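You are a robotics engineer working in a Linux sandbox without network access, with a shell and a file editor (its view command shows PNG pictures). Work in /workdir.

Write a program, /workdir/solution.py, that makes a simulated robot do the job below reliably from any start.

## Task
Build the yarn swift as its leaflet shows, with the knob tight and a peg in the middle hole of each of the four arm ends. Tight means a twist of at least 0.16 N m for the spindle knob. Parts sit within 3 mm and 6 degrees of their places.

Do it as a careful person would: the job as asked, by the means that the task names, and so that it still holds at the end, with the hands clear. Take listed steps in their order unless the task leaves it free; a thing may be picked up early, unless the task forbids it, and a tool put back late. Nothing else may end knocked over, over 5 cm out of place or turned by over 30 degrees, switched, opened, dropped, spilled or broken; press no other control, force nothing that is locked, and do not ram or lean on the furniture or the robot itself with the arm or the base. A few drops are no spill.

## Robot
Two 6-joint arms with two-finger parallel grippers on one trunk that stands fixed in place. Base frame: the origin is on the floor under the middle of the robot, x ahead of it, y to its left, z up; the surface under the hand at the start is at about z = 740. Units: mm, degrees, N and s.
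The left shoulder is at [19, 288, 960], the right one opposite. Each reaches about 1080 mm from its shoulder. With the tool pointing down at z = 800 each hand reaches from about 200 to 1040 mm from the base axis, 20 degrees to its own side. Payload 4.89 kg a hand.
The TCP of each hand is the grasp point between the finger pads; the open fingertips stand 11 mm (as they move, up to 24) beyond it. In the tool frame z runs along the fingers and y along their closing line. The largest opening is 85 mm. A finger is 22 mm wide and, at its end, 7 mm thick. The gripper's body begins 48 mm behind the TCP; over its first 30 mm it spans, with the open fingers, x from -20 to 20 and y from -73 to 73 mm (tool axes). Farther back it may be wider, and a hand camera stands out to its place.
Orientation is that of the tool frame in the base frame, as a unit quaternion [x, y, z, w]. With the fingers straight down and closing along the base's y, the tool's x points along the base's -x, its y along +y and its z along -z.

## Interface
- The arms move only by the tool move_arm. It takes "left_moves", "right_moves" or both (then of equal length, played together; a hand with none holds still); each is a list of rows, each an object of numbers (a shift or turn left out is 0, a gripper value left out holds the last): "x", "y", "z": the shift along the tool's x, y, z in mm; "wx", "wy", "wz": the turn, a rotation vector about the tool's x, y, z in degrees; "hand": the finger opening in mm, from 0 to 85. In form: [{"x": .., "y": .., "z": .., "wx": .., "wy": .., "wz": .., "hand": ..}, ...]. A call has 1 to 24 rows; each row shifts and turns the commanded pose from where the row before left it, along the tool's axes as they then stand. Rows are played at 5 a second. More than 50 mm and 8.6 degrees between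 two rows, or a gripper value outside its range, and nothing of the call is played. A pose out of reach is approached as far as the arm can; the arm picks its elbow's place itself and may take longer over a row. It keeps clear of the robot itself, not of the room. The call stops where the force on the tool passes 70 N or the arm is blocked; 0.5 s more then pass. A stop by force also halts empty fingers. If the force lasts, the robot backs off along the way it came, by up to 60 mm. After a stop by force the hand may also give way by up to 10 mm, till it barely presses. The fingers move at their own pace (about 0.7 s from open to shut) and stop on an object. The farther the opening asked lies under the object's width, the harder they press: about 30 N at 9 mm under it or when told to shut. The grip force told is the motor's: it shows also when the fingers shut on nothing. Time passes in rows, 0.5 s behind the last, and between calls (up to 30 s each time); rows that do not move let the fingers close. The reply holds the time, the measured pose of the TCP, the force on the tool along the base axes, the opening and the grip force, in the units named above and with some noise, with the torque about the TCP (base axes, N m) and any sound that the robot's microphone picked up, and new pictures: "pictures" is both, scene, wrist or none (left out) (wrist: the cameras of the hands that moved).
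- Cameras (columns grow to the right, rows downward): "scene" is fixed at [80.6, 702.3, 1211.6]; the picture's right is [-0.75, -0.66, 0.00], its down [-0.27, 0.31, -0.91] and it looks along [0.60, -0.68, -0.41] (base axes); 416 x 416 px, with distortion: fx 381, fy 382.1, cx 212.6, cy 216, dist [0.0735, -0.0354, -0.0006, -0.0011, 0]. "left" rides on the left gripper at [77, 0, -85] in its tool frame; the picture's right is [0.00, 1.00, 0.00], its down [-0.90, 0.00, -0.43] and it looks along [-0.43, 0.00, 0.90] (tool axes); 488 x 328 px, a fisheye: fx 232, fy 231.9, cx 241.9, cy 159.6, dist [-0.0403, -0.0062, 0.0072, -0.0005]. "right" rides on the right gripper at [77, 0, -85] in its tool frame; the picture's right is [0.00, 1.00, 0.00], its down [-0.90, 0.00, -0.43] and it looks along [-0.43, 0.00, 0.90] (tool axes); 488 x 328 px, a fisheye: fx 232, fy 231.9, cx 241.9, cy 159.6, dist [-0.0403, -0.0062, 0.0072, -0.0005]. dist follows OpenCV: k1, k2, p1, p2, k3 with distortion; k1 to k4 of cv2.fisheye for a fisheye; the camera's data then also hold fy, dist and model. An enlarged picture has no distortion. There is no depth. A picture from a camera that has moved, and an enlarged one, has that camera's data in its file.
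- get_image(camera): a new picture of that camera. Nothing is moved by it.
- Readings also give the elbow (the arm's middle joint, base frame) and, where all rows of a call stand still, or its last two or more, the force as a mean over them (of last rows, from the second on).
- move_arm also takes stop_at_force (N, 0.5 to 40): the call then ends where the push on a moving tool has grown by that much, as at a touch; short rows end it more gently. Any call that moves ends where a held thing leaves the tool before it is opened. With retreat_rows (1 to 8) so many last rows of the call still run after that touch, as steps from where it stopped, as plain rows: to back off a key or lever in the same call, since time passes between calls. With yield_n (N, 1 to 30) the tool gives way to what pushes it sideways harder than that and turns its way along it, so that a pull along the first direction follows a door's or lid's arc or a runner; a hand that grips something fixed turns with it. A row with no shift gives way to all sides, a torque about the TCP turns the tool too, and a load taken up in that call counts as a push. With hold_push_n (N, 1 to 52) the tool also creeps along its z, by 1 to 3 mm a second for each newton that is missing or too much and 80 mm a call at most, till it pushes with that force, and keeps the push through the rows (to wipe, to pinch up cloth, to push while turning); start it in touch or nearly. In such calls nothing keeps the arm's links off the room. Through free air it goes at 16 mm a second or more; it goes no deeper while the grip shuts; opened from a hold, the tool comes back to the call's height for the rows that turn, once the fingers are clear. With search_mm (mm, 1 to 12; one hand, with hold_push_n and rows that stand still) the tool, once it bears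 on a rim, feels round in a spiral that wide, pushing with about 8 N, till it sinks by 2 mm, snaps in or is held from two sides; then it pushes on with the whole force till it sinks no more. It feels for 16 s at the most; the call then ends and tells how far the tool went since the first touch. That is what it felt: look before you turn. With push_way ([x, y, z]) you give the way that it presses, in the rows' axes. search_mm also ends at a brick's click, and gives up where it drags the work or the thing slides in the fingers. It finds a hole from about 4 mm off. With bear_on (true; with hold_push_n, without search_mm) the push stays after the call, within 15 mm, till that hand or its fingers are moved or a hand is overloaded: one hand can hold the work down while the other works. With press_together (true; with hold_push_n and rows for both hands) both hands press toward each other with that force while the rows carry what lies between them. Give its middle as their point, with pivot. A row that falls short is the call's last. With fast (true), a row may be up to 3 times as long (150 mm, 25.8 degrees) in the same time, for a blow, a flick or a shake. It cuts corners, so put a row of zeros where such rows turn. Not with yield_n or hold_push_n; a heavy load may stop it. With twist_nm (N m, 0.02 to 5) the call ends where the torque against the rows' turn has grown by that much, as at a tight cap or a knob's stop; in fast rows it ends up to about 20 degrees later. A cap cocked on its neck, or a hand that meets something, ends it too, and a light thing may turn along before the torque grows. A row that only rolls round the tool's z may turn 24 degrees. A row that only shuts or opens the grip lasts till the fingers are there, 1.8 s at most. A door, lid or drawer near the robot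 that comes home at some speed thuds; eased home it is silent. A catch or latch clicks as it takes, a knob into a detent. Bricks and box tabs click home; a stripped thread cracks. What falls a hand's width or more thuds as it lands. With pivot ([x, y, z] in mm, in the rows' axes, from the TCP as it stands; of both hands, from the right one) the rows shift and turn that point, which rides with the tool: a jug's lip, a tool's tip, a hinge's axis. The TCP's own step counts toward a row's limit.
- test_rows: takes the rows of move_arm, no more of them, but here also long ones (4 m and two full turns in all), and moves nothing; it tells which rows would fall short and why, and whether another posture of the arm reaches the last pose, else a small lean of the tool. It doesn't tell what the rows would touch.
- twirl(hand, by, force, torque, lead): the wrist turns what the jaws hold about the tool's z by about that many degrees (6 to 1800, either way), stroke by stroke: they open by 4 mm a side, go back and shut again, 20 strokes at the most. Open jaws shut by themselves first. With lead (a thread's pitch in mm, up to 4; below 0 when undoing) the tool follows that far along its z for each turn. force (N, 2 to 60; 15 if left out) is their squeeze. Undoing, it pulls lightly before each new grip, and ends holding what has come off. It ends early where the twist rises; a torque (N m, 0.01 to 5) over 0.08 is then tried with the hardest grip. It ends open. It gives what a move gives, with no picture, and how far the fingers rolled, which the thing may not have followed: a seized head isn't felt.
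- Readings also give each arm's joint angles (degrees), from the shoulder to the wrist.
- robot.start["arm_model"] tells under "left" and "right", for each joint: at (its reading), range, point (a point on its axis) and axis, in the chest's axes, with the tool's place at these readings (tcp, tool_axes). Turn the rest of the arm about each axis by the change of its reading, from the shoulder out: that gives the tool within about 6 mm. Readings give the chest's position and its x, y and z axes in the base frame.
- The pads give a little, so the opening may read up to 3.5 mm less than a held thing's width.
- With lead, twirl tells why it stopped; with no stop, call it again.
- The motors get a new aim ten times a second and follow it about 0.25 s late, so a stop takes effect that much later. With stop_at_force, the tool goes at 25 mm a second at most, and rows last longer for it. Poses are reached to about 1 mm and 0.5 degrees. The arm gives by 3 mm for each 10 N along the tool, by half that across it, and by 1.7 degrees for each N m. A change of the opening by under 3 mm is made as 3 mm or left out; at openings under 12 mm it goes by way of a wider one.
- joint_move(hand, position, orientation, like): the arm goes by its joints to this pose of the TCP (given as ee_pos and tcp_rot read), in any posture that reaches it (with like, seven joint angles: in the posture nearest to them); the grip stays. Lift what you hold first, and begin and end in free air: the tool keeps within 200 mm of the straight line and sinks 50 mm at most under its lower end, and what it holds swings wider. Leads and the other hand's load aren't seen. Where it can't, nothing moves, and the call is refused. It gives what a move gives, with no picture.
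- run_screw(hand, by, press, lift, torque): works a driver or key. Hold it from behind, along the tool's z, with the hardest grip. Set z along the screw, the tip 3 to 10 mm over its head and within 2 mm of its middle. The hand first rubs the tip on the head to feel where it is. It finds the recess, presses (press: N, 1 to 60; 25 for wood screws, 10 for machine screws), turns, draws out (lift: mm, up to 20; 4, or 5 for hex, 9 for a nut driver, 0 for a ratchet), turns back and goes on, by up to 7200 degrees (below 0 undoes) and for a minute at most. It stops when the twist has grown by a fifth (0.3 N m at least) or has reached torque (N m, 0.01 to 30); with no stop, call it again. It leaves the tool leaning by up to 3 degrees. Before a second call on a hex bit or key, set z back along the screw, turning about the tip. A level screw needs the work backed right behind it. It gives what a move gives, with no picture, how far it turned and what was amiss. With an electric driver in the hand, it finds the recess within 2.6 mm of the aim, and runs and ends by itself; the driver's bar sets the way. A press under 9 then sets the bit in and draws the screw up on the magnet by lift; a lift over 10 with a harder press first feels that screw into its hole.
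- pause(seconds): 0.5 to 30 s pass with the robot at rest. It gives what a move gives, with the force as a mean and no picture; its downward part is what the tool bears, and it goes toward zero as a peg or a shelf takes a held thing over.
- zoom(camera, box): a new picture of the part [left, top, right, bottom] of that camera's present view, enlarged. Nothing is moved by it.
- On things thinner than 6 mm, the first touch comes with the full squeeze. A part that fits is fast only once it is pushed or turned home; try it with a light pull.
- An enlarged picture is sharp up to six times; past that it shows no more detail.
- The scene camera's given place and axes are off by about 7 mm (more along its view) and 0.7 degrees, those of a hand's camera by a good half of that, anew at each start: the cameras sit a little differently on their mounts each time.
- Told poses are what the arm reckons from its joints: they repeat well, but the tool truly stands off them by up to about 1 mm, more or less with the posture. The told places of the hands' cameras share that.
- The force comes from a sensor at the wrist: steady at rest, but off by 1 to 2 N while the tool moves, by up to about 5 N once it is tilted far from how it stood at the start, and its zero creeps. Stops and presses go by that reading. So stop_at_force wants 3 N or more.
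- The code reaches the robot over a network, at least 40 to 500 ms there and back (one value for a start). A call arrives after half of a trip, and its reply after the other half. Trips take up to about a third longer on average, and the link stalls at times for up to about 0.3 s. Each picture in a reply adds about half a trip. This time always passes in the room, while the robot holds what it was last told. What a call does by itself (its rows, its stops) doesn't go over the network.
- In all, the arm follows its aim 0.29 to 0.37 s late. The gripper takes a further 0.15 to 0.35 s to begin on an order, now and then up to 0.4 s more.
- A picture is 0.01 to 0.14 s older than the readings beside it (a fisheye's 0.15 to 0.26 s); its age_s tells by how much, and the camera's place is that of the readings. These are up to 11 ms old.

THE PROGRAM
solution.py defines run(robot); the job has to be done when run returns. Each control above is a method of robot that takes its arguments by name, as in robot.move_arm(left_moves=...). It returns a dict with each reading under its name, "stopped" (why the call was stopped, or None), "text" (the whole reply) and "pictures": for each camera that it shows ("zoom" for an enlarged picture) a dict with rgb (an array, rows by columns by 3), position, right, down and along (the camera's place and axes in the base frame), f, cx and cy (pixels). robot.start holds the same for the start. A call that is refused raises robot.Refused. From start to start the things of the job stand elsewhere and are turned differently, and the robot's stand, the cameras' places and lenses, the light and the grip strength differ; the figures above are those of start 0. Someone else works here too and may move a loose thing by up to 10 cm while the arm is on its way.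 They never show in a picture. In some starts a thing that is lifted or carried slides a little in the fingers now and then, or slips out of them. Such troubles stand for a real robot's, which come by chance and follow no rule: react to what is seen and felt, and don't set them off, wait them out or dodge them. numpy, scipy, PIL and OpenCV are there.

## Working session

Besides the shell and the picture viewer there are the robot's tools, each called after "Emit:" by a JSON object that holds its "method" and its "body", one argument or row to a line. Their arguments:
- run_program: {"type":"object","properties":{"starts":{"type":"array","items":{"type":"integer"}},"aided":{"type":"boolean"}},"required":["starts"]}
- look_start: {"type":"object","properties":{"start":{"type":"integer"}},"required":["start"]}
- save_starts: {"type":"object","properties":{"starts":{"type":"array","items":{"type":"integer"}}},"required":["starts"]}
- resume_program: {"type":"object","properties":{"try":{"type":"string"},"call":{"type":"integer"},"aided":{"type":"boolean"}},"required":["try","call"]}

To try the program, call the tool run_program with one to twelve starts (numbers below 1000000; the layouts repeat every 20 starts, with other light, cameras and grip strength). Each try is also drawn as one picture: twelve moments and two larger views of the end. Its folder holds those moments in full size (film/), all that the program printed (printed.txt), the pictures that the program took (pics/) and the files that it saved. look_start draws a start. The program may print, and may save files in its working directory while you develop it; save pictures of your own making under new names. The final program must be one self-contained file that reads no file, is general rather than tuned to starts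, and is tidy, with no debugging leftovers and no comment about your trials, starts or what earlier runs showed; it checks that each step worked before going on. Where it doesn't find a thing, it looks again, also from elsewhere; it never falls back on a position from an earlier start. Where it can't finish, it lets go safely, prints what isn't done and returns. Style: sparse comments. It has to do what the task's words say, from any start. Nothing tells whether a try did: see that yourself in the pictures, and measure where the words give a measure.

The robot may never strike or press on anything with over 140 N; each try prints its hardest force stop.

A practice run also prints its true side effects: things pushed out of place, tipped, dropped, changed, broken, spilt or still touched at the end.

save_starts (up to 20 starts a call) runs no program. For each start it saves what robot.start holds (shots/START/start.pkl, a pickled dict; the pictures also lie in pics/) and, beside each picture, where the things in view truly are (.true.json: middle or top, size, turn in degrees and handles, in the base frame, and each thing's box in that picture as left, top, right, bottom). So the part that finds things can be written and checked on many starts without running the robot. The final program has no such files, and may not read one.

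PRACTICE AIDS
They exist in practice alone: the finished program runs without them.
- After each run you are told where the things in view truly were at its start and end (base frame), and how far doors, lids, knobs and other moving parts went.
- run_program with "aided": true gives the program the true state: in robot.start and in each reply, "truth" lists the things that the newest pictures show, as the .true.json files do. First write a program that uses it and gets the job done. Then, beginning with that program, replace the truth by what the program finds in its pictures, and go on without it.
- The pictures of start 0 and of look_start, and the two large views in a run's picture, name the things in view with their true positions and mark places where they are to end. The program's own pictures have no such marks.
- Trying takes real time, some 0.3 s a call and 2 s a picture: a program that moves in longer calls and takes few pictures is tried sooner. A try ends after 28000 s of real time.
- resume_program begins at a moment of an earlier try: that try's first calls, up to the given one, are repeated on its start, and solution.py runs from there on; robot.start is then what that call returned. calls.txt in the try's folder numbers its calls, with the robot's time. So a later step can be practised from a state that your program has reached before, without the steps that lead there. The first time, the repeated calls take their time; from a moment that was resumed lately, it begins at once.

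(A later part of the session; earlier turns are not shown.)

```bash
cd /workdir && cat src/a_base.py src/b_hand.py src/c_shapes.py
```

```text
"""Builds the yarn swift: feet, collar, arms, knob and four pegs. Lengths in mm, angles in degrees."""
from collections import Counter, namedtuple
from contextlib import suppress
from copy import copy
from functools import cache, cached_property
from itertools import islice, product

import cv2
import numpy as np
from scipy.linalg import eigvalsh
from scipy.ndimage import gaussian_filter, gaussian_filter1d
from scipy.optimize import least_squares
from scipy.spatial.transform import Rotation

X, Y, Z = np.eye(3)
MAT_Z = 751.0


class Trouble(Exception):
    """A step did not work out."""


# ---------------------------------------------------------------- poses (4 x 4 matrices)

def shift(x=0.0, y=0.0, z=0.0):
    T = np.eye(4)
    T[:3, 3] = x, y, z
    return T


def turn(axis, angle, about=(0, 0, 0)):
    T = np.eye(4)
    T[:3, :3] = Rotation.from_rotvec(np.asarray(axis, float) * angle, degrees=True).as_matrix()
    T[:3, 3] = about - T[:3, :3] @ about
    return T


def level(x, y, z, yaw=0.0):
    return shift(x, y, z) @ turn(Z, yaw)


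def nudge(d):
    return shift(*d[:3]) @ turn(d[3:], 1.0)


def inv(T):
    return np.linalg.inv(T)


def apply(T, points):
    return np.asarray(points, float) @ T[:3, :3].T + T[:3, 3]


def rotvec(T):
    return Rotation.from_matrix(T[:3, :3]).as_rotvec(degrees=True)


def yaw_of(T):
    return np.degrees(np.arctan2(T[1, 0], T[0, 0]))


def lean_of(T):
    return np.degrees(np.arccos(np.clip(T[2, 2], -1, 1)))


def wrap(angle, period=360):
    return (angle + period / 2) % period - period / 2


def norm(v):
    return np.linalg.norm(v, axis=-1)


def unit(v):
    return v / np.maximum(norm(v), 1e-9)[..., None]


def ring(count):
    a = np.linspace(0, 2 * np.pi, count, endpoint=False)
    return np.c_[np.cos(a), np.sin(a), 0 * a]


def lattice(xs, ys):
    return np.stack(np.meshgrid(xs, ys, [0.0], indexing='ij'), -1)[:, :, 0]


DOWN = turn(Y, 180)


# ---------------------------------------------------------------- cameras and hands

class View:
    """A picture with its camera, corrected by the error of the camera's mount."""

    def __init__(self, picture, mount=np.zeros(6), blinds=()):
        self.picture, self.blinds = picture, blinds
        self.rgb = picture['rgb'].astype(np.float32)
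        self.told = np.eye(4)
        self.told[:3] = np.c_[picture['right'], picture['down'], picture['along'], picture['position']]
        self.correct(mount)

    def correct(self, mount):
        self.pose = self.told @ nudge(mount)
        self.eye = self.pose[:3, 3]
        return self

    def project(self, points):
        pic = self.picture
        c = (np.asarray(points, float) - self.eye) @ self.pose[:3, :3]
        r = np.maximum(np.hypot(c[..., 0], c[..., 1]), 1e-9)
        k = pic.get('dist')
        if pic.get('model') == 'fisheye':
            t = np.minimum(np.arctan2(r, c[..., 2]), 1.4)
            bent = t * (1 + k[0] * t**2 + k[1] * t**4 + k[2] * t**6 + k[3] * t**8)
        else:
            bent = t = np.minimum(r / np.maximum(c[..., 2], 1e-9), 1.2 if k is not None else 20)
            if k is not None:
                bent = t * (1 + k[0] * t**2 + k[1] * t**4)
        return c[..., :2] * (bent / r)[..., None] * [pic['f'], pic.get('fy', pic['f'])] + [pic['cx'], pic['cy']]

    def shows(self, uv):
        return ((uv > 3) & (uv < np.subtract(self.rgb.shape[1::-1], 4))).all(-1)

    def sample(self, uv):
        flat = uv.reshape(len(uv), -1, 2).astype(np.float32)
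        colours = cv2.remap(self.rgb, flat[..., 0], flat[..., 1], cv2.INTER_LINEAR, borderMode=cv2.BORDER_REPLICATE)
        return colours.reshape(*uv.shape[:-1], 3)


REACH, ROLL = 800, 165


class Hand:
    def __init__(self, robot, side):
        self.robot, self.side, self.sign = robot, side, 1 if side == 'left' else -1
        self.mount, self.calibrated, self.held = np.zeros(6), False, None
        self.lens = View(robot.start['pictures'][side])
        self.read(robot.start)
        self.camera = inv(self.pose) @ self.lens.told
        self.aim = self.pose

    def read(self, reply):
        def value(name):
            return np.array(reply[f'{self.side}_{name}'], float)
        self.pose = shift(*value('ee_pos'))
        self.pose[:3, :3] = Rotation.from_quat(value('tcp_rot')).as_matrix()
        self.force, self.twist, self.width = value('contact_force'), value('moment')[2], float(value('width'))
        self.stopped = reply['stopped']

    def posture(self, T):
        """How far the arm is stretched at these tool poses (817 is straight), and the angle of its last joint."""
        T = np.asarray(T)
        wrist = T[..., :3, 3] - 242 * T[..., :3, 2] - [60, 420 * self.sign, 960]
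        swing = np.arctan2(wrist[..., 1], wrist[..., 0]) + self.sign * np.arcsin(np.minimum(1, 134 / norm(wrist[..., :2])))
        out = np.stack([np.cos(swing), np.sin(swing), 0 * swing], -1)
        link = unit(np.cross(np.cross(Z, out), T[..., :3, 2]))
        end = wrist + 100 * link
        roll = np.arctan2((T[..., :3, 1] * link).sum(-1), (T[..., :3, 0] * link).sum(-1))
        return np.hypot((end * out).sum(-1), end[..., 2]), self.sign * np.degrees(roll)

    @property
    def load(self):
        return self.held.at(self.pose @ self.held.pose)

    def send(self, rows, **options):
        """Plays the rows and tells whether they ran to their end."""
        self.read(self.robot.move_arm(**{f'{self.side}_moves': rows}, **options))
        if self.stopped or 'hold_push_n' in options or norm((self.pose - self.aim)[:3, 3]) > 8:
            self.aim = self.pose
        if self.held and (self.width < WIDTHS[self.held.kind] - 6 or 'left the tool' in (self.stopped or '')):
            kind, self.held = self.held.kind, None
            raise Trouble(f'the {kind} slipped out of the fingers')
        if self.stopped and not options:
            raise Trouble(f'the {self.side} hand was stopped: {self.stopped}')
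        return not self.stopped

    def follow(self, poses, opening=None, **options):
        for first in range(0, len(poses), 24):
            rows = []
            for T in poses[first:first + 24]:
                step, self.aim = inv(self.aim) @ T, T
                rows.append(dict(zip(('x', 'y', 'z', 'wx', 'wy', 'wz'), map(float, (*step[:3, 3], *rotvec(step))))))
            if opening is not None:
                rows[0]['hand'] = float(opening)
            if not self.send(rows, **options):
                return False
        return True

    def line(self, start, goal, step=45.0):
        """Poses on the straight way, turning the way round that the last joint allows."""
        spin = rotvec(inv(start) @ goal)
        if abs(self.posture(start)[1] - self.sign * spin[2] - self.posture(goal)[1]) > 180:
            spin = spin - 360 * unit(spin)
        way = goal[:3, 3] - start[:3, 3]
        count = int(np.ceil(max(1, norm(way) / step, norm(spin) / min(step / 2.5, 8))))
        return [shift(*way * k / count) @ start @ turn(spin, k / count) for k in range(1, count + 1)]

    def move(self, *goals, step=45.0, settle=0, **options):
        """Goes through the goals. Once settled, it allows for where the arm really stands."""
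        poses = [self.aim]
        for goal in goals:
            poses += self.line(poses[-1], goal, step) + [goal]
        done = self.follow(poses[1:-1] + [goal] * settle, **options)
        if settle:
            note('  lands', (self.pose - self.aim)[:3, 3]) if norm((self.pose - self.aim)[:3, 3]) > 2 else None  #dev
            self.aim = shift(*0.6 * (self.pose - self.aim)[:3, 3]) @ self.aim
        return done

    def rise(self, height, **options):
        return self.move(shift(z=height) @ self.aim, **options)

    def arrive(self, goal):
        """Goes to a pose as exactly as it can. The arm skips tiny turns, so it comes in from aside."""
        self.move(shift(z=4) @ goal @ turn((1, 1, 1), 1.2), goal, settle=1)
        note('arrive', (self.pose - goal)[:3, 3], rotvec(inv(goal) @ self.pose))  #dev
        self.move(goal)

    def roll(self, angle, step):
        count = max(1, int(np.ceil(abs(angle) / step)))
        self.aim = self.aim @ turn(Z, angle)
        self.send([{'wz': float(angle / count)}] * count)

    def grip(self, opening):
        self.send([{'hand': float(opening)}])

    def body(self):
        return [Thing('hand', self.pose, gripper(round(self.width)))] + ([self.load] if self.held else [])

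    def look(self):
        return View(self.robot.get_image(camera=self.side)['pictures'][self.side], self.mount, self.body())

    def zoom(self, points, margin=10):
        """An enlarged picture of these points."""
        self.lens.told = self.pose @ self.camera
        height, width = self.lens.rgb.shape[:2]
        uv = np.clip(self.lens.correct(self.mount).project(points), 0, [width, height])
        half = min(max(np.ptp(uv, axis=0).max() / 2 + margin, 32), height / 2)
        u, v = np.clip((uv.min(0) + uv.max(0)) / 2, half, [width - half, height - half])
        box = [int(u - half), int(v - half), int(u + half), int(v + half)]
        return View(self.robot.zoom(camera=self.side, box=box)['pictures']['zoom'], self.mount, self.body())


# ---------------------------------------------------------------- shapes (origin at the bottom middle, x along a bar)

FAR = 30.0


def stroke(a, b, piece=16.0):
    """A straight edge, cut into pieces of five points."""
    count = int(np.ceil(norm(np.subtract(b, a)) / piece))
    along = (np.arange(count)[:, None] + np.linspace(0.15, 0.85, 5)) / count
    return a + along[..., None] * np.subtract(b, a)


def circle(x, z, radius):
    count = 12 if radius < 10 else 20
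    return ring(5 * count).reshape(count, 5, 3) * radius + [x, 0, z]


def corner_gap(a, b):
    return np.sqrt(np.maximum(a, 0)**2 + np.maximum(b, 0)**2) + np.minimum(np.maximum(a, b), 0)


class Shape:
    """Solids for clearance and sight lines, and edges to look for in pictures."""

    def __init__(self, solids, edges=(), profile=()):
        self.solids = np.array(solids, float)
        self.edges, self.profile = list(edges), profile
        self.low = (self.solids[:, :3] - self.solids[:, 3:6]).min(0)
        self.high = (self.solids[:, :3] + self.solids[:, 3:6]).max(0)

    def gap(self, x, y, z):
        """Signed distance of each point, up to FAR."""
        (x0, y0, z0), (x1, y1, z1) = self.low - FAR, self.high + FAR
        near = (x > x0) & (x < x1) & (y > y0) & (y < y1) & (z > z0) & (z < z1)
        x, y, z, least = x[near], y[near], z[near], FAR
        for mx, my, mz, hx, hy, hz, corner in self.solids:
            side = corner_gap(np.abs(x - mx) - hx + corner, np.abs(y - my) - hy + corner) - corner
            least = np.minimum(least, corner_gap(side, np.abs(z - mz) - hz))
        gap = np.full(near.shape, FAR)
        gap[near] = least
        return gap

    def outline(self, eye):
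        edges = list(self.edges)
        toward = unit(eye * [1, 1, 0])
        for (r0, z0), (r1, z1) in zip(self.profile, self.profile[1:]):
            cos = (r0 + (r1 - r0) * (eye[2] - z0) / (z1 - z0 + 1e-9)) / max(norm(eye[:2]), 1e-9)
            for sign in (-1, 1) if abs(cos) < 0.9 and z1 - z0 > 3 else ():
                d = cos * toward + sign * np.sqrt(1 - cos**2) * np.cross(Z, toward)
                edges.append(stroke(r0 * d + z0 * Z, r1 * d + z1 * Z, 8.0))
        return np.concatenate(edges) if edges else np.zeros((0, 5, 3))

    @cached_property
    def surface(self):
        points = []
        for *middle, hx, hy, hz, corner in self.solids:
            x, y, z = (np.linspace(-h, h, int(h / 7) + 2) for h in (hx, hy, hz))
            if corner:
                points += [middle + p * corner + h * Z for p in ring(12 if corner < 20 else 20) for h in z]
            else:
                points += [np.add(middle, p) for p in product(x, y, z) if (np.abs(p) == (hx, hy, hz)).any()]
        return np.array(points)


def block(x0, x1, y0, y1, z0, z1):
    return [(x0 + x1) / 2, (y0 + y1) / 2, (z0 + z1) / 2, (x1 - x0) / 2, (y1 - y0) / 2, (z1 - z0) / 2, 0]


def rod(radius, z0, z1):
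    return [0, 0, (z0 + z1) / 2, radius, radius, (z1 - z0) / 2, radius]


def rods(profile):
    return [rod(min(r0, r1), z0, z1) for (r0, z0), (r1, z1) in zip(profile, profile[1:]) if z1 > z0]


def prism(section, width):
    """Edges of a body with this section in x and z."""
    edges = []
    for (x0, z0), (x1, z1) in zip(section, section[1:] + section[:1]):
        edges.append(stroke((x0, -width / 2, z0), (x0, width / 2, z0)))
        edges += [stroke((x0, y, z0), (x1, y, z1)) for y in (-width / 2, width / 2) if z0 == z1]
    return edges


def bar(length, width, height, notch_up, holes, post=()):
    a, b, mid = length / 2, width / 2, height / 2
    flat, cut = (0, height) if notch_up else (height, 0)
    n = b + 0.2
    section = [(-a, flat), (a, flat), (a, cut), (n, cut), (n, mid), (-n, mid), (-n, cut), (-a, cut)]
    solids = [block(-a, -n, -b, b, 0, height), block(n, a, -b, b, 0, height), block(-a, a, -b, b, *sorted((flat, mid)))]
    rims = [circle(x, mid if notch_up and x == 0 else height, HOLE) for x in holes]
    return Shape(solids + rods(post), prism(section, width) + rims, post)


def turned(profile, rims=()):
    return Shape(rods(profile), [circle(0, z, r) for r, z in rims], profile)


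def crossed(a, b):
    """Two bars as one shape, the second along y."""
    return Shape([*a.solids, *b.solids[:, [1, 0, 2, 4, 3, 5, 6]]], a.edges + [e[..., [1, 0, 2]] for e in b.edges], a.profile)


HOLE, TENON, TIP = 4.25, 14, 78
ARM_HOLES = (-180, -145, -110, 0, 110, 145, 180)
SPINDLE = [(4, 9), (4, 65), (3, 65), (3, 78)]
SHAPES = {
    'spindle foot': bar(260, 40, 18, True, (), SPINDLE),
    'cross foot': bar(260, 40, 18, False, (0,)),
    'collar': turned([(16, 0), (16, 30)], [(16, 0.3), (15.8, 30), (4.15, 30)]),
    'pale arm': bar(400, 30, 16, True, ARM_HOLES),
    'dark arm': bar(400, 30, 16, False, ARM_HOLES),
    'knob': turned([(9, 0), (9, 5), (15, 7), (16, 19), (13, 26)], [(13, 26)]),
    'peg': turned([(4, 0), (4, 14), (7.5, 14), (7.5, 102), (9.5, 107), (9.5, 111), (6, 115)], [(4, 1), (7.5, 14), (9.5, 111)]),
    'spindle': turned(SPINDLE),
    'hole': Shape([block(-9, 9, -9, 9, -9, 0)], [circle(0, 0, HOLE)]),
    'stand': Shape([block(-50, 50, -50, 50, 0, 16)], prism([(-50, 0), (50, 0), (50, 16), (-50, 16)], 100)),
    # the room behind the mat, where the leaflet leans
    'behind': Shape([block(214, 600, -600, 600, -20, 67), block(270, 600, -600, 600, 0, 150), block(325, 600, -600, 600, 0, 260)]),
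}
SHAPES['feet'] = crossed(SHAPES['spindle foot'], SHAPES['cross foot'])
SHAPES['arms'] = crossed(SHAPES['dark arm'], SHAPES['pale arm'])
ROUND = ('collar', 'knob', 'peg')
WIDTHS = {'spindle foot': 8, 'cross foot': 40, 'collar': 32, 'pale arm': 30, 'dark arm': 30, 'knob': 32, 'peg': 16}

# the parts in the leaflet's order, each at its place on the spindle foot
SEATS = {'spindle foot': shift(), 'cross foot': turn(Z, 90), 'collar': shift(z=18), 'pale arm': shift(z=48),
         'dark arm': level(0, 0, 48, 90), 'knob': shift(z=66)}
ORDER = list(SEATS)


class Thing:
    def __init__(self, kind, pose, shape=None):
        self.kind, self.pose, self.shape = kind, pose, shape or SHAPES.get(kind)
        self.place = pose[:3, 3]
        self.upright = kind in ROUND and lean_of(pose) < 45
        self.fallen = kind in ROUND and not self.upright
        self.axes = shift(*apply(pose, self.shape.high * Z / 2)) if self.fallen else pose

    @property
    def surface(self):
        return apply(self.pose, self.shape.surface)

    def at(self, pose):
        return Thing(self.kind, pose, self.shape)

    def play(self, mm, height=0):
        """The spread for a fit, if it may have slid by so much. A bar that is not on the mat may have tipped, too."""
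        if self.kind in ROUND:
            return mm, mm, height, 0, 0, self.fallen * 60 * mm / self.shape.high[2]
        tip = mm / 2 * (self.place[2] > MAT_Z + 1)
        return mm, mm, height + tip, tip, tip, mm / 3

    def gap(self, points):
        return self.shape.gap(*np.moveaxis(apply(inv(self.pose), points), -1, 0))


def clearance(points, poses, things):
    """For each pose, the least gap between these points, carried along with it, and the things."""
    poses, gaps = np.reshape(poses, (-1, 4, 4)), np.full(np.shape(poses)[:-2], FAR)
    columns, radius = np.c_[points, np.ones(len(points))].T, norm(points).max()
    for thing in things:
        local = inv(thing.pose) @ poses
        near = norm(local[:, :3, 3] - np.clip(local[:, :3, 3], thing.shape.low, thing.shape.high)) < radius + FAR
        found = thing.shape.gap(*(local[near, axis] @ columns for axis in range(3))).min(1)
        gaps.flat[near] = np.minimum(gaps.flat[near], found)
    return gaps


@cache
def gripper(opening):
    """The hand with its camera, in the tool frame."""
    w = opening / 2
    tip = 24 - 13 * (opening / 85)**3
    solids = [block(-20, 20, -62 - opening / 8, 62 + opening / 8, -100, -48), rod(40, -160, -86),
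              rod(50, -290, -200), block(-57, 102, -19, 19, -120, -74)]
    for sign in (-1, 1):
        solids += [block(-11, 11, *sorted((sign * w, sign * (w + 11))), tip - 30, tip),
                   block(-15, 15, *sorted((sign * w, sign * (w + 26))), tip - 48, tip - 30),
                   block(-19, 19, *sorted((sign * (w + 2), sign * (w / 2 + 50))), -48, tip - 48)]
    return Shape(solids)
```

```bash
cd /workdir && cat src/d_fit.py src/e_find.py; cat dev/build.sh; cat dev/ed.py; cat dev/resume.py; cat dev/exp_force.py; ls runs | tail -20; cat layouts.txt | head -30
```

```text
# ---------------------------------------------------------------- fitting a shape to pictures

SCAN = 48


def hidden(view, points, things):
    rays = unit(view.eye - points)[:, None] * np.r_[1.5:20:1.5, 20:260:5][:, None]
    ahead = norm(rays) < norm(view.eye - points)[:, None] - 35
    covered = np.zeros(len(points), bool)
    for thing in things:
        covered |= ((thing.gap(points[:, None] + rays) < -0.15) & ahead).any(1)
    return covered


def edge_responses(view, thing, others, spread, axes):
    """For each visible piece of edge: the contrast across it, and how it moves in the picture with the pose."""
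    points = apply(thing.pose, thing.shape.outline(apply(inv(thing.pose), view.eye)))
    uv = view.project(points)
    inside = view.shows(uv).all(1) & (norm(uv[:, 4] - uv[:, 0]) > 1)
    inside[inside] = ~hidden(view, points[inside, 2], [thing, *others, *view.blinds])
    middles, uv = points[inside, 2], uv[inside]
    if not len(uv):
        return np.zeros((0, 2 * SCAN + 1)), np.zeros((0, 6)), np.zeros(0)
    across = unit(np.gradient(uv, axis=1))[..., ::-1] * [1, -1]
    motion = np.stack([((view.project(apply(axes @ nudge(0.1 * d) @ inv(axes), middles)) - uv[:, 2]) * across[:, 2]).sum(1)
                       for d in np.eye(6)], 1) / 0.1
    step = max(0.25, np.percentile(np.abs(motion) @ spread, 90) / SCAN)
    offsets = np.arange(-SCAN, SCAN + 1) * step
    scan = uv[:, :, None] + across[:, :, None] * offsets[:, None]
    colours = view.sample(scan).mean(1)
    blur = max(0.9 / step, 0.8)
    slope = gaussian_filter1d(colours, blur, axis=1, order=1) - gaussian_filter1d(colours, 4 * blur, axis=1, order=1)
    brightness = gaussian_filter1d(colours.mean(2), 6 * blur, axis=1) + 12
    scale = view.picture['f'] / norm(middles - view.eye)
    return norm(slope) * blur / brightness, motion / step, step / scale


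def rough_step(response, motion, spread):
    """The change of pose, within the spread, that lays most edges on contrast."""
    random = np.random.default_rng(0)
    tries = random.uniform(-1, 1, (6000, 6)) * spread
    for scale in (0.08, 0.04, 0.015, 0.005):
        merit = gaussian_filter1d(response**2 / (response**2 + 0.08**2), 0.6 + 25 * scale, axis=1)
        index = np.clip(np.rint(tries @ motion.T).astype(int) + SCAN, 0, 2 * SCAN)
        score = merit[np.arange(len(merit)), index].mean(1) - 0.004 * ((tries / (spread + 1e-9))**2).sum(1)
        best = tries[np.argsort(-score)[:100]]
        tries = best.repeat(30, 0) + random.normal(0, scale, (3000, 6)) * spread
        tries = np.where(random.random(tries.shape) < 0.08, random.uniform(-1, 1, tries.shape) * spread, tries)
    return best[0]


def fine_step(response, motion, pitch, spread, moved):
    """Least squares on the nearest contrast peaks. Also tells which pieces of edge were found."""
    offsets = np.arange(-SCAN, SCAN + 1)
    peaks = (response >= np.roll(response, 1, 1)) & (response > np.roll(response, -1, 1)) & (np.abs(offsets) < 20)
    index = np.argmax(peaks * np.sqrt(response) / (1 + (offsets / 8)**2), 1)
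    a, b, c = (response[np.arange(len(index)), index + k] for k in (-1, 0, 1))
    found = offsets[index] + np.clip((a - c) / (2 * (a - 2 * b + c) - 1e-12), -1, 1)
    trust = b**2 / (b**2 + 0.04**2)
    change = np.zeros(6)
    for width in (6, 4, 3, 2):
        weight = trust / (1 + ((found - motion @ change) / width)**2)**2 / 9
        stiffness = 4 / (spread + 1e-6)**2
        change = np.linalg.solve(motion.T * weight @ motion + np.diag(stiffness), motion.T * weight @ found - stiffness * moved)
    return change, (np.abs(found - motion @ change) < np.maximum(4.5, 0.45 / pitch)) & (b > np.maximum(0.018, 2.5 * np.median(response, 1)))


def share_found(matched, motion):
    """The share of a bar's edges that was found. Edges across it have to be among them."""
    ways = unit(motion[:, :2])
    weakest = eigvalsh(ways[matched].T @ ways[matched], ways.T @ ways + np.eye(2))[0]
    return min(matched.mean(), weakest + 0.1)


def fit(thing, views, spread, others=(), axes=None):
    """The thing moved so that its edges match the pictures, and the share of its edges found there.

    spread: how far it may be off, along and about the axes (its own, unless others are given).
    """
    spread, moved = np.array(spread, float), np.zeros(6)
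    start, axes = thing.pose, thing.axes if axes is None else axes
    for reach in (1, 0.25, 0, 0):
        parts = [edge_responses(view, thing, others, spread * reach, axes @ nudge(moved)) for view in views]
        response, motion, pitch = (np.concatenate(p) for p in zip(*parts))
        if len(response) < 7:
            return thing.at(start), 0.0
        if reach:
            change = rough_step(response, motion, spread * reach)
        else:
            change, matched = fine_step(response, motion, pitch, spread, moved)
        moved += change
        thing = thing.at(axes @ nudge(moved) @ inv(axes) @ start)
    return thing, share_found(matched, motion) if thing.shape.high[0] > 40 else matched.mean()


def best_of(fits):
    return max(fits, key=lambda found: found[1])


# ---------------------------------------------------------------- finding things

PALE, DARK, WHITE, BLACK, BLUE = (-0.35, 1.35, -1), (1, -1.6, 0.6), (-0.5, 0, 1), (-0.4, -0.4, -0.4), (-1, 0, 1)

# colour against the surroundings, length, width, heights of the near and of the far outline
LOOKS = {
    'mat': (BLUE, 340, 820, 0, 0), 'stand': (PALE, 100, 100, 0, 16), 'pale arm': (PALE, 400, 30, 0, 16),
    'dark arm': (DARK, 400, 30, 0, 16), 'spindle foot': (PALE, 260, 40, 0, 18), 'cross foot': (PALE, 260, 40, 0, 18),
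    'collar': (WHITE, 32, 32, 0, 30), 'knob': (BLACK, 32, 32, 7, 20), 'peg': (PALE, 104, 15, 7, 9),
}
LOOKS['feet'], LOOKS['arms'] = LOOKS['spindle foot'], LOOKS['dark arm']


def candidates(kind, views, frame, half, yaws, cell=3.0):
    """Poses on the mat, the likeliest first, where the colour changes all round the thing's outline."""
    colour, length, width, *heights = LOOKS[kind]
    grid = apply(frame, lattice(*(np.arange(-h, h, cell) for h in half)))
    layers, weights = [], 1e-12
    for view, (sign, height) in product(views, zip((1, -1), heights)):
        uv = view.project(grid + height * Z)
        slope = np.stack(np.gradient(gaussian_filter(np.log(view.sample(uv) + 6) @ colour, 1.2)), -1)
        weight = view.shows(uv) / norm(grid - view.eye)**2
        facing = sign * (view.eye - grid) @ frame[:3, :2]
        layers.append((np.float32(slope * (weight / (norm(slope) + 0.03))[..., None]), np.float32(facing)))
        weights = weights + weight / 2
    if kind in ('collar', 'knob'):
        sides, yaws = [(n, [n * length / 2]) for n in ring(24)], [0]
    else:
        sides = [(n, (n + np.cross(Z, n) * np.linspace(-0.9, 0.9, 12)[:, None]) * [length / 2, width / 2, 0]) for n in ring(4)]
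    pad, (rows, columns) = int(max(length, width) / cell), grid.shape[:2]
    scores = []
    for R in (turn(Z, yaw) for yaw in yaws):
        marks = []
        for outward, rim in sides:
            outward = np.float32(apply(R, outward)[:2])
            inward = np.pad(np.float32(-sum((slope @ outward) * (facing @ outward > 0) for slope, facing in layers) / weights), pad)
            marks.append(sum(inward[i:i + rows, j:j + columns] for i, j, _ in np.rint(apply(R, rim) / cell).astype(int) + pad) / len(rim))
        marks = np.reshape(marks, (4, -1, rows, columns)).mean(1)
        scores.append(0.7 * marks.mean(0) + 0.3 * marks.min(0))
    best, way = np.max(scores, 0), np.argmax(scores, 0)
    while best.max() > 0.15:
        spot = np.unravel_index(best.argmax(), best.shape)
        yield Thing(kind, level(*grid[spot], yaw_of(frame) + yaws[way[spot]])), best[spot]
        best[norm(grid - grid[spot]) < 25] = 0


def calibrate_mount(views, arm, holes):
    """The error of a camera's mount, from pictures of an arm's holes taken all round. None if they disagree."""
    sights = []
    for view in views:
        seen, _ = fit(arm, [view], (12, 12, 6, 0, 0, 2))
        for hole in holes:
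            rim, share = fit(Thing('hole', seen.pose @ shift(*hole)), [view], (1, 1, 8, 0, 0, 0))
            if share > 0.6:
                sights.append((view, hole, view.project(rim.place), norm(rim.place - view.eye) / view.picture['f']))
    if len(sights) < 2.3 * len(views):
        return None

    def misses(guess):
        pose = arm.pose @ level(*guess[6:8], 0, guess[8])
        seen = [(view.correct(guess[:6]).project(apply(pose, hole)) - uv) * size for view, hole, uv, size in sights]
        return np.concatenate([*seen, guess[:6] * [0.02, 0.02, 0.02, 0.15, 0.15, 0.15]])
    best = least_squares(misses, np.zeros(9), loss='soft_l1', f_scale=0.1)
    note('mount', best.x, len(sights), best.fun.std())  #dev
    return best.x[:6] if np.percentile(np.abs(best.fun), 90) < 0.4 else None
cd /workdir
if [ "$1" = final ]; then cat src/[a-g]_*.py | grep -v '#dev$' > solution.py
else cat src/[a-g]_*.py dev/devhead.py dev/devtail.py > solution.py; fi
python3 -m py_compile solution.py && wc -l solution.py
def sub(path, old, new, count=1):
    path = '/workdir/' + path; s = open(path).read()
    assert s.count(old) == count, (path, old[:70], s.count(old))
    open(path, 'w').write(s.replace(old, new))
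def block(path, start, end, new):
    path = '/workdir/' + path; s = open(path).read()
    assert s.count(start) == 1, (path, start, s.count(start))
    i = s.index(start); j = s.index(end, i + 1) if end else len(s)
    open(path, 'w').write(s[:i] + new + s[j:])
"usage: resume.py RUN CALL [file with def RESUME(job, args)] ; builds solution.py that starts from the snapshot at that call"
import sys, pickle, base64, os
os.system('sh /workdir/dev/build.sh')
s = [s for s in pickle.load(open(f'/workdir/runs/{sys.argv[1]}/snaps.pkl', 'rb')) if s['call'] == int(sys.argv[2])][-1]
print(s['name'], s['call'], s['clock'])
code = open(sys.argv[3]).read() if len(sys.argv) > 3 else 'def RESUME(job, args): onward(job)\n'
open('/workdir/solution.py', 'a').write(f"\nimport base64\nSTATE = pickle.loads(base64.b64decode({base64.b64encode(pickle.dumps(s))!r}))\n" + code)
def press_peg(self, hand, mouth):
    hand.rise(MAT_Z + 41 - hand.load.place[2], step=1.5, stop_at_force=3)
    held = hand.held
    def tell(t):
        hand.robot.get_image(camera='scene') if t != 'step' else None
        print(t, 'depth %.1f' % (MAT_Z + 64 - (hand.pose @ held.pose)[2, 3]), 'F', hand.force, 'w', hand.width, bool(hand.stopped))
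    hand.move(turn(mouth[:3, 1], 5.5, hand.load.place + 2 * Z) @ hand.aim, step=2)
    hand.move(hand.aim @ shift(z=20), step=2); tell('push')
    for k in range(12):
        hand.move(hand.aim @ shift(z=4), step=2); hand.send([{'z': 0.0}] * 2)
        tell('step')
        if hand.force[2] > 27: break
    hand.look(); tell('end')
    hand.held = None
    hand.move(hand.aim @ shift(z=-14), step=2); tell('relax')
    hand.grip(24); tell('open'); hand.look()
    for k in range(12):
        hand.move(hand.aim @ shift(z=3), step=2); hand.send([{'z': 0.0}] * 2)
        tell('step')
        if hand.force[2] > 27: break
    hand.look(); tell('end')
    hand.grip(34); hand.move(hand.aim @ shift(z=-110), step=10)
    raise Trouble('done')
Job.press_peg = press_peg
def RESUME(job, args):
    try: job.set_peg(*args)
    except Trouble as t: print(t)
023_start1
023_start12
023_start8
024_start0
024_start8
025_start0
025_start1
025_start13
025_start8
026_start0
026_start1
026_start13
026_start8
027_start0
027_start1
027_start13
027_start8
028_start13
029_start13
030_start13
0 [545.6, 129.1, 1011.3] [506.1, -328.3, 1061.8] [  80.6  702.3 1211.6]
 | spindle foot 786,3 y80 | cross foot 677,273 y92 | bearing collar 597,314 y39 | pale arm 526,248 y-89 | dark arm 595,-135 y-89 | peg 691,-213 y-89 | peg 692,-273 y-89 | peg 751,-212 y-89 | peg 752,-272 y-89 | spindle knob 667,-95 y-16 | board 665,61 y-89[820.0, 340.0, 27.0]
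1 [543.3, 137.1, 1032.7] [530.8, -352.2, 1092.4] [ 226.6  707.5 1182.5]
 | spindle foot 887,-127 y89 | cross foot 851,212 y-86 | bearing collar 732,284 y-125 | pale arm 625,200 y-90 | dark arm 683,-185 y-90 | peg 777,-266 y-90 | peg 776,-326 y-90 | peg 837,-266 y-90 | peg 836,-326 y-90 | spindle knob 748,-137 y74 | board 759,9 y-90
2 [531.5, 178.3, 1090.3] [538.5, -267.1, 1014.7] [  56.1 -476.3 1272.5]
 | spindle foot 802,-34 y86 | cross foot 655,480 y-118 | bearing collar 778,370 y-100 | pale arm 521,350 y-91 | dark arm 577,-36 y-91 | peg 670,-117 y-91 | peg 670,-177 y-91 | peg 730,-118 y-91 | peg 729,-178 y-91 | spindle knob 632,23 y-90 | board 654,158 y-91
3 [582.2, 144.5, 1032.6] [588.1, -393.2, 1047.1] [   6.5  674.6 1158.5]
 | spindle foot 747,-21 y65 | cross foot 747,302 y86 | bearing collar 609,251 y-84 | pale arm 513,192 y-90 | dark arm 562,-2 y-91 | peg 668,-273 y-90 | peg 668,-333 y-90 | peg 728,-273 y-90 | peg 728,-333 y-90 | spindle knob 639,-147 y119 | board 648,2 y-90 | leaflet 968,153 y-90
4 [699.5, 291.7, 1006.5] [665.6, -377.9, 1048.9] [ 203.7 -686.5 1074.1]
 | spindle foot 883,69 y-77 | cross foot 791,358 y-93 | bearing collar 894,313 y-43 | pale arm 634,254 y-91 | dark arm 691,-132 y-91 | peg 784,-213 y-91 | peg 784,-273 y-91 | peg 844,-213 y-91 | peg 844,-273 y-91 | spindle knob 748,-118 y88 | board 767,63 y-91 | leaflet 1076,157 y-91
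5 [650.4, 376.1, 1009.7] [670.6, -212.4, 1004.6] [  16.4  838.  1070.3]
 | spindle foot 670,237 y5 | cross foot 645,415 y-90 | bearing collar 583,481 y72 | pale arm 475,350 y-90 | dark arm 536,-35 y-90 | peg 630,-115 y-90 | peg 630,-175 y-90 | peg 690,-115 y-90 | peg 690,-175 y-90 | spindle knob 590,-33 y-35 | leaflet 925,264 y-92 | board 610,160 y-90 ??{'name': 'yellow baby jumper', 'centre': [922.0, -109.0, 769.0], 'corners': [[833.0, -151.0, 749.0], [992.0, -219.0, 749.0], [1016.0, -128.0, 750.0], [894.0, -29.0, 746.0]], 'top_z': 834.0, 'own_corners': [[881.0, -38.0, 746.0], [988.0, -220.0, 749.0], [973.0, -80.0, 748.0], [965.0, -81.0, 745.0]], 'lies_open': 0.21, 'neck': [959.0, -52.0, 759.0], 'box': [238, 212, 329, 276]} | finishing basket 925,-125 y-90
6 [532.5, 175.6, 1074.1] [683.3, -275.3, 1000.4] [ 126.1  798.2 1060. ]
 | spindle foot 721,81 y-130 | cross foot 699,395 y-154 | bearing collar 712,261 y-55 | pale arm 525,250 y-90 | dark arm 586,-135 y-90 | peg 680,-215 y-90 | peg 680,-275 y-90 | peg 740,-215 y-90 | peg 740,-275 y-90 | spindle knob 636,-125 y-98 ??{'name': 'yellow baby jumper', 'centre': [972.0, -209.0, 769.0], 'corners': [[883.0, -251.0, 749.0], [1042.0, -319.0, 749.0], [1066.0, -228.0, 750.0], [944.0, -129.0, 746.0]], 'top_z': 834.0, 'own_corners': [[931.0, -138.0, 746.0], [1038.0, -320.0, 749.0], [1023.0, -180.0, 748.0], [1015.0, -181.0, 745.0]], 'lies_open': 0.21, 'neck': [1009.0, -152.0, 759.0], 'box': [226, 230, 316, 286]} | board 660,60 y-90 | finishing basket 975,-225 y-90
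7 [519.3, 209.6, 1044.4] [654.0, -209.6, 1018.1] [ 117.4 -493.1 1191.6]
 | spindle foot 867,166 y94 | cross foot 770,414 y94 | bearing collar 708,436 y-170 | pale arm 615,295 y-88 | dark arm 687,-88 y-88 | peg 783,-165 y-88 | peg 785,-225 y-88 | peg 843,-164 y-88 | peg 845,-224 y-88 | spindle knob 768,-67 y115 | board 756,109 y-88
8 [652.1, 333.2, 1096.8] [631.0, -345.6, 1053.9] [  64.6  700.1 1185.8]
 | spindle foot 826,63 y122 | cross foot 822,410 y-56 | bearing collar 686,377 y-31 | pale arm 619,295 y-89 | dark arm 689,-88 y-89 | peg 784,-166 y-89 | peg 786,-226 y-89 | peg 844,-165 y-89 | peg 846,-225 y-89 | spindle knob 768,-91 y-89 | board 758,108 y-89
9 [584.6, 319.5, 1097.4] [624.8, -204.7, 992.1] [ 566.6  901.  1292. ]
 | spindle foot 905,171 y-83 | cross foot 794,412 y12 | bearing collar 798,307 y-149 | pale arm 632,303 y-90 | dark arm 690,-83 y-90 | peg 784,-164 y-90 | peg 783,-224 y-90 | peg 844,-164 y-90 | peg 843,-224 y-90 | spindle knob 765,-56 y142 | board 766,112 y-90
10 [532.4, 175.6, 1089.1] [564.7, -300.2, 1066.8] [ 144.5 -709.1 1179.6]
 | spindle foot 715,-30 y-94 | cross foot 711,299 y-104 | bearing collar 573,268 y87 | pale arm 520,190 y-89 | dark arm 590,-194 y-89 | peg 686,-271 y-89 | peg 687,-331 y-89 | peg 746,-270 y-89 | peg 747,-330 y-89 | spindle knob 669,-197 y-89 | board 659,3 y-89
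11 [514.2, 223.7, 1098.3] [636.8, -350.1, 999.0] [ 259.9 -717.  1095.1]
 | spindle foot 802,38 y70 | cross foot 760,346 y-104 | bearing collar 660,318 y-74 | pale arm 575,250 y-90 | dark arm 636,-135 y-90 | peg 730,-215 y-90 | peg 730,-275 y-90 | peg 790,-215 y-90 | peg 790,-275 y-90 | spindle knob 718,-162 y136 | board 710,60 y-90
12 [586.2, 231.1, 1031.3] [370.0, -635.2, 1043.5] [ -21.2  666.5 1311.9]
 | spindle foot 798,50 y-45 | cross foot 801,348 y-75 | bearing collar 707,336 y-59 | pale arm 613,240 y-90 | dark arm 675,-145 y-90 | peg 769,-225 y-90 | peg 769,-285 y-90 | peg 829,-225 y-90 | peg 829,-285 y-90 | spindle knob 724,-97 y-166 | board 748,50 y-90
13 [611.8, 107.2, 1017.6] [611.7, -422.5, 1056.0] [  125.1 -1166.5  1203.2]
 | spindle foot 716,84 y-98 | cross foot 642,215 y-91 | bearing collar 585,277 y-85 | pale arm 470,154 y-91 | dark arm 523,-232 y-91 | peg 616,-314 y-91 | peg 615,-374 y-91 | peg 676,-315 y-91 | peg 675,-375 y-91 | spindle knob 587,-218 y13 | board 602,-39 y-91 | leaflet 916,130 y-89 ??{'name': 'yellow baby jumper', 'centre': [922.0, -309.0, 769.0], 'corners': [[833.0, -351.0, 749.0], [992.0, -419.0, 749.0], [1016.0, -328.0, 750.0], [894.0, -229.0, 746.0]], 'top_z': 834.0, 'own_corners': [[881.0, -238.0, 746.0], [988.0, -420.0, 749.0], [973.0, -280.0, 748.0], [965.0, -281.0, 745.0]], 'lies_open': 0.21, 'neck': [959.0, -252.0, 759.0], 'box': [244, 218, 325, 272]} | finishing basket 925,-325 y-90
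14 [665.3, 218.5, 1061.3] [494.5, -264.8, 1062.0] [ 131.   734.5 1163.2]
 | spindle foot 911,19 y-86 | cross foot 843,315 y80 | bearing collar 740,322 y-89 | pale arm 629,295 y-89 | dark arm 695,-90 y-89 | peg 790,-168 y-89 | peg 790,-228 y-89 | peg 850,-168 y-89 | peg 850,-228 y-89 | spindle knob 774,-94 y-89 | board 766,106 y-89
```

```bash
cd /workdir && ls dev; grep -h -E "peg|hole|pale arm|dark arm" runs/027_start0/notes.txt | tail -40; ls runs/027_start0
```

```text
build.sh
cal0.py
collect.py
devhead.py
devtail.py
ed.py
exp_assemble.py
exp_force.py
exp_knob.py
exp_noise.py
exp_peg.py
explib.py
holefit.py
lib.py
mosaic.py
mount.pkl
plansim.py
resume.py
src_023
src_025
src_027
undef.py
v0.py
 656 peg level [0.9 1.  0. ]
 656 load peg [-0.67  0.94  0.31  0.    0.57] 0.58 OFF [ 0.8  1.4 -0.8] 0 tilt 1
 659 sees peg 0.82
 659 -- pick peg call 460
 663 see peg [-0.84  0.32  0.   -0.    0.  ] 0.74 OFF [ 1.4 -0.2  0.5] 0 tilt 0
 666 see peg [-0.7  -0.07 -0.   -0.    0.  ] 0.78 OFF [0.8 0.2 0.5] 0 tilt 0
 671 gripped peg right 14.30 [ 0.2 -0.1  0.5]
 672 -- set_peg  call 467
 676 see dark arm [-0.83 -0.11 -0.05 -0.43  0.59] 0.90 OFF [ 0.5  0.3 -0.1] 0 tilt 0
 676 load peg [ 0.3  -0.28  0.59 -0.    0.26] 0.74 OFF [0.6 1.  0.1] 0 tilt 1
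 683 peg touch [ -0.01  -0.18 -13.54] 13.61 [ 0.8 -0.5  1.4] True
 690 peg push 14 13.92 [ -1.96   1.15 -27.71] [ 0.8 -1.6  5.3] True
 692 peg level [ 0.3 -0.7  0.5]
 692 load peg [0.   0.42 0.18 0.   0.1 ] 0.71 OFF [0.8 1.2 0.2] 0 tilt 0
 696 sees peg 0.92
 696 -- pick peg call 484
 699 see peg [-1.32  0.03  0.   -0.    0.  ] 0.93 OFF [0.8 0.2 0.5] 0 tilt 0
 702 see peg [ 0.18  0.19 -0.   -0.    0.  ] 0.91 OFF [1.1 0.2 0.5] 0 tilt 0
 706 gripped peg right 14.30 [ 0.  -0.7  1.2]
 708 -- set_peg  call 491
 713 see dark arm [ 0.86 -0.49  0.07 -0.59  2.75] 0.84 OFF [0.4 1.  0.1] -0 tilt 3
 713 load peg [ 0.09 -0.91  0.21 -0.01  0.18] 0.86 OFF [0.3 0.7 0.3] 0 tilt 1
 721 peg touch [ -0.43   2.01 -21.2 ] 14.68 [ 0.  -0.1  1.4] True
 728 peg push 14 14.17 [ -2.63   0.47 -34.62] [-0.1  0.1  5.7] True
 730 peg level [-0.3  0.3  0.4]
 730 load peg [-0.17  0.05 -0.06  0.    0.16] 0.76 OFF [ 0.6  0.9 -0.3] 0 tilt 1
 734 sees peg 0.93
 749 gripped pale arm left 30.10 [0.2 0.1 1.5]
 762 -- pick peg call 521
 770 see peg [0.12 0.96 0.   0.   0.  ] 0.76 OFF [1.  0.1 0.5] 0 tilt 0
 773 see peg [0.37 0.75 0.   0.   0.  ] 0.74 OFF [1.  1.  0.5] 0 tilt 0
 778 gripped peg right 15.20 [0.4 0.1 0.2]
 779 -- set_peg  call 529
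 783 see pale arm [-0.96  1.44  0.04 -1.02  0.44] 0.92 OFF [1.8 0.3 0. ] -0 tilt 0
 783 load peg [-0.36 -0.89  0.15 -0.01  0.53] 0.90 OFF [ 0.6  1.6 -0.6] 0 tilt 0
 790 peg touch [  1.08  -0.64 -13.63] 14.25 [ 0.2 -0.6  2.2] True
 796 peg push 14 13.93 [ -0.45   1.26 -27.64] [-0.1 -0.7  6.6] True
 799 peg level [-0.1 -0.3 -0.1]
 799 load peg [-0.09 -0.14  0.71 -0.    0.07] 0.72 OFF [1.  0.8 0.5] 0 tilt 1
 802 sees peg 0.75
calls.txt
film
film.png
log.pkl
notes.txt
pics
printed.txt
snaps.pkl
solution.py
```

```bash
cd /workdir && for s in 1 8 13; do echo == $s; grep -h -E "peg touch|peg push|peg level|load peg|TROUBLE" runs/027_start$s/notes.txt | cut -c1-110; done; cat dev/devhead.py dev/devtail.py
```

```text
== 1
 525 load peg [-0.11  0.67  0.27  0.    0.19] 0.85 OFF [ 0.8 -0.7 -0.1] 0 tilt 0
 532 peg touch [  0.26  -0.42 -16.56] 16.43 [0.2 0.6 0.1] True
 539 peg push 14 15.13 [ -1.13  -0.02 -28.66] [-0.5 -0.8  4. ] True
 542 peg level [-0.3 -0.3 -0.6]
 542 load peg [0.14 0.19 0.22 0.   0.12] 0.79 OFF [ 0.2  0.4 -0.1] 0 tilt 0
 562 load peg [0.29 0.51 0.44 0.01 0.55] 0.85 OFF [0.1 0.2 0.3] 0 tilt 0
 569 peg touch [  0.1    0.39 -12.71] 13.16 [-0.2 -0.4  1.2] True
 576 peg push 14 13.62 [ -1.44   1.88 -26.34] [ 0.1 -0.2  3.3] True
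 578 peg level [-0.5  0.4 -0.9]
 578 load peg [0.11 0.12 0.15 0.   0.09] 0.74 OFF [ 0.6 -0.3  0.7] 0 tilt 0
 602 load peg [-0.19  0.6  -0.15  0.03  0.32] 0.87 OFF [0.4 0.1 0.2] 0 tilt 0
 609 peg touch [  0.62   0.   -13.45] 13.55 [0.1 0.4 1.4] True
 616 peg push 14 14.29 [ -1.34  -0.39 -27.63] [-0.6  0.2  4.1] True
 618 peg level [-0.1  0.  -0.2]
 618 load peg [-0.24 -0.4  -0.   -0.01  0.23] 0.73 OFF [ 0.6  0.4 -0.6] 0 tilt 0
 672 load peg [ 0.05 -1.08 -0.3  -0.02  0.26] 0.85 OFF [ 0.8  0.7 -0. ] 0 tilt 0
 680 peg touch [  0.27  -0.43 -17.4 ] 14.61 [ 0.1 -0.5  1.5] True
 686 peg push 14 11.66 [ -1.29  -0.27 -27.4 ] [-0.6 -1.1  2.8] True
 690 peg push 22 21.80 [ -3.    -0.47 -38.95] [-1.2 -1.2  6.9] True
 694 peg level [ 1.7  0.9 -1. ]
 694 load peg [2.88 0.37 1.   0.   2.32] 0.65 OFF [ 0.4  1.  -6.3] 0 tilt 0
== 8
 532 load peg [ 0.   -0.79  0.09 -0.01  0.34] 0.88 OFF [0.2 0.5 0.1] 0 tilt 0
 539 peg touch [ -0.71   0.45 -16.24] 15.61 [0.8 1.1 1.6] True
 545 peg push 14 14.37 [ -2.26   0.33 -28.88] [ 0.2 -0.3  5.4] True
 548 peg level [ 2.3  1.8 -0.1]
 548 load peg [-0.03  0.08  0.46  0.    0.1 ] 0.74 OFF [-0.1  0.4  0.3] 0 tilt 0
 568 load peg [0.07 0.18 0.41 0.01 0.24] 0.70 OFF [ 0.8 -0.6  0.2] 0 tilt 0
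 574 peg touch [  0.25  -0.   -14.35] 14.69 [ 0.7 -0.1  1.7] True
 581 peg push 14 13.16 [ -0.99  -1.64 -26.25] [-0.1  0.2  4.1] True
 583 peg level [0.3 0.  0.3]
 583 load peg [-0.51  0.08  0.11 -0.    0.58] 0.61 OFF [ 0.5 -0.2  0.3] 0 tilt 0
 603 load peg [ 0.24 -0.87  0.53 -0.    0.57] 0.82 OFF [0.2 0.1 0.5] 0 tilt 1
 609 peg touch [ -0.36  -0.44 -11.76] 12.17 [ 0.4 -0.1  1.7] True
 616 peg push 14 12.76 [ -1.43  -0.05 -25.85] [ 0.2 -0.4  4.3] True
 618 peg level [-0.1 -0.1 -0.2]
 618 load peg [-0.17 -0.28 -0.19  0.    0.15] 0.61 OFF [-0.1 -0.1 -0.1] 0 tilt 0
 666 load peg [-0.19  0.47  0.58  0.01  0.3 ] 0.83 OFF [-0.6  0.3 -0.2] 0 tilt 0
 674 peg touch [  0.36  -0.76 -17.96] 14.12 [0.9 0.  1.3] True
 680 peg push 14 14.31 [ -1.26  -1.06 -31.93] [-0.3 -1.4  5.2] True
 683 peg level [-0.2 -1.  -0.1]
 683 load peg [ 0.32 -0.44  0.53 -0.01  0.27] 0.67 OFF [0.4 0.5 0.5] 0 tilt 0
== 13
 257 TROUBLE the right hand was stopped: stopped in row 1 (right hand): the force on the tool passed its limit
 584 load peg [0.65 0.17 0.7  0.   0.51] 0.81 OFF [-0.4  0.6 -0. ] 0 tilt 0
 591 peg touch [  0.47   0.08 -14.14] 14.50 [-0.5 -0.3  1.3] True
 598 peg push 14 19.43 [ -1.49   0.33 -34.43] [0.3 0.4 9.6] False
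 602 peg level [-0.3 -0.5 -0.4]
 602 load peg [0.95 0.07 5.22 0.   0.78] 0.62 OFF [-0.9  0.6 -0.4] 0 tilt 0
 621 load peg [ 0.52 -0.74  0.26 -0.01  0.47] 0.94 OFF [-0.1  0.3  0. ] 0 tilt 0
 630 peg touch [ -0.63  -0.57 -24.66] 16.36 [-0.6 -0.3  1.4] True
 636 peg push 14 15.08 [ -2.8   -0.67 -36.95] [ 0.  -0.4  4.8] True
 639 peg level [-0.4 -0.4 -0.2]
 639 load peg [-0.51  0.65  1.02  0.01  0.4 ] 0.76 OFF [-0.   0.4 -0. ] 0 tilt 0
 660 load peg [-0.24  0.4   0.08  0.    0.32] 0.88 OFF [ 0.4  0.6 -0.3] 0 tilt 0
 667 peg touch [  0.61   0.25 -13.73] 13.81 [-0.1 -1.2  2. ] True
 674 peg push 14 19.00 [ -1.69   2.15 -34.4 ] [ 0.9 -2.3 10. ] False
 678 peg level [-1.1  0.4 -1.2]
 678 load peg [0.92 0.59 5.38 0.   0.8 ] 0.75 OFF [ 0.5  0.6 -0.9] 0 tilt 1
 700 load peg [ 0.32 -0.44  0.4   0.    0.43] 0.88 OFF [0.1 0.1 0.5] 0 tilt 0
 707 peg touch [  0.41   1.04 -12.37] 12.80 [-0.6  0.   1.3] True
 714 peg push 14 17.39 [ -2.2   -0.02 -32.62] [-2.2  1.2 10.4] False
 717 peg level [ 0.2 -1.1 -1. ]
 717 load peg [0.63 0.14 4.94 0.   0.59] 0.72 OFF [-0.1 -0.   0.8] 0 tilt 0
import pickle, time, sys
np.set_printoptions(precision=2, suppress=True, linewidth=200)
DEV = dict(clock=0, truth=None, t0=time.time(), log=[])
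NAMES = {'spindle foot':'spindle foot','cross foot':'cross foot','bearing collar':'collar','pale swift arm':'pale arm','dark swift arm':'dark arm','spindle knob':'knob','swift peg':'peg'}
def say(T): return np.r_[T[:3,3], yaw_of(T), lean_of(T)]
def note(*a):
    line = '%4.0f ' % DEV['clock'] + ' '.join('%.2f' % x if isinstance(x, (float, np.floating)) else str(x) for x in a)
    DEV['log'].append(line)
    if DEV.get('loud'): print(line)
def off(thing):
    kind = {'feet': 'spindle foot', 'arms': 'dark arm'}.get(thing.kind, thing.kind)
    ts = [t for t in DEV['truth'] or () if NAMES.get(t['name']) == kind]
    if not ts: return ''
    mid = apply(thing.pose, [0, 0, SHAPES[kind].high[2] / 2])
    t = min(ts, key=lambda t: norm(mid - t['centre']))
    return 'OFF %s %.0f tilt %s' % (np.round(mid - t['centre'], 1), 0 if kind in ROUND else wrap(yaw_of(thing.pose) - t['yaw'], 180), t['tilt'])


_fit, _run = fit, run
FITS, PICS, SNAPS = [], [], []
def pack(t): return (t.kind, t.pose, None if t.kind != 'hand' else [k for k in range(87) if gripper(k) is t.shape][0])
def fit(thing, views, spread, others=(), axes=None):
    out = _fit(thing, views, spread, others, axes)
    FITS.append(dict(clock=DEV['clock'], thing=pack(thing), spread=spread, others=[pack(t) for t in others], axes=axes, out=out[0].pose, share=out[1],
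                     views=[(v.picture['n'], v.pose, [pack(t) for t in v.blinds]) for v in views], truth=DEV['truth']))
    return out
class Tap:
    def __init__(s, robot): s.r, s.Refused = robot, robot.Refused; s.start = s.see(robot.start); DEV['calls'] = 0
    def see(s, r):
        DEV['calls'] = DEV.get('calls', 0) + 1
        DEV['clock'] = r.get('clock') or DEV['clock']
        if r.get('truth'): DEV['truth'] = r['truth']
        for p in (r.get('pictures') or {}).values():
            p['n'] = len(PICS); PICS.append({**p, 'clock': DEV['clock'], 'rgb': cv2.imencode('.jpg', p['rgb'], [1, 97])[1]})
        for l in r['text'].split('\n'):
            if any(w in l for w in ('thud', 'crack', 'click', 'short', 'limit', 'felt', 'search', 'sank')): note('   TEXT', l[:200])
        return r
    def __getattr__(s, name): return lambda **k: s.see(getattr(s.r, name)(**k))
def snap(name):
    old = getattr(Job, name)
    def new(self, *a):
        SNAPS.append(dict(name=name, call=DEV['calls'], clock=DEV['clock'], args=[x.side if isinstance(x, Hand) else None if isinstance(x, Way) else x for x in a],
                          job={**{k: copy(getattr(self, k)) for k in ('mat', 'base', 'built', 'filled', 'spin')}, 'loose': [pack(t) for t in self.loose]},
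                          hands=[(h.mount, h.held and pack(h.held), h.aim, h.camera) for h in self.hands]))
        note('--', name, a[0].thing.kind if a and isinstance(a[0], Way) else '', 'call', DEV['calls'])
        return old(self, *a)
    new.__name__ = name
    setattr(Job, name, new)
for name in ('pick', 'stack', 'lower', 'tighten', 'set_pegs', 'set_peg', 'turn_arms', 'recover'): snap(name)
def restore(robot, s):
    start = robot.pause(seconds=.5)
    start['pictures'] = {side: robot.get_image(camera=side)['pictures'][side] for side in ('left', 'right')}
    robot.start = start
    job = Job(robot); job.__dict__.update(s['job']); job.loose = [Thing(k, T) for k, T, _ in job.loose]
    for h, (mount, held, aim, camera) in zip(job.hands, s['hands']): h.calibrated = True; h.mount, h.held, h.aim, h.camera = mount, held and Thing(*held[:2]), aim, camera
    args = [job.hands[a == 'right'] if isinstance(a, str) else a for a in s['args']]
    return job, args
def onward(job, tight=False):
    left = job.work([job.build] + [job.tighten] * (not tight) + [job.set_pegs]); print('left', [s.__name__ for s in left])
RESUME = None
def run(robot):
    import traceback
    try:
        RESUME(*restore(Tap(robot), STATE)) if RESUME else _run(Tap(robot))
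    except Exception:
        DEV['log'].append(traceback.format_exc()); print(traceback.format_exc()[-600:])
    finally:
        print('clock %.0f real %.0f' % (DEV['clock'], time.time() - DEV['t0']))
        open('notes.txt', 'w').write('\n'.join(DEV['log']) + '\n')
        pickle.dump(dict(fits=FITS, pics=PICS), open('log.pkl', 'wb')); pickle.dump(SNAPS, open('snaps.pkl', 'wb'))
```

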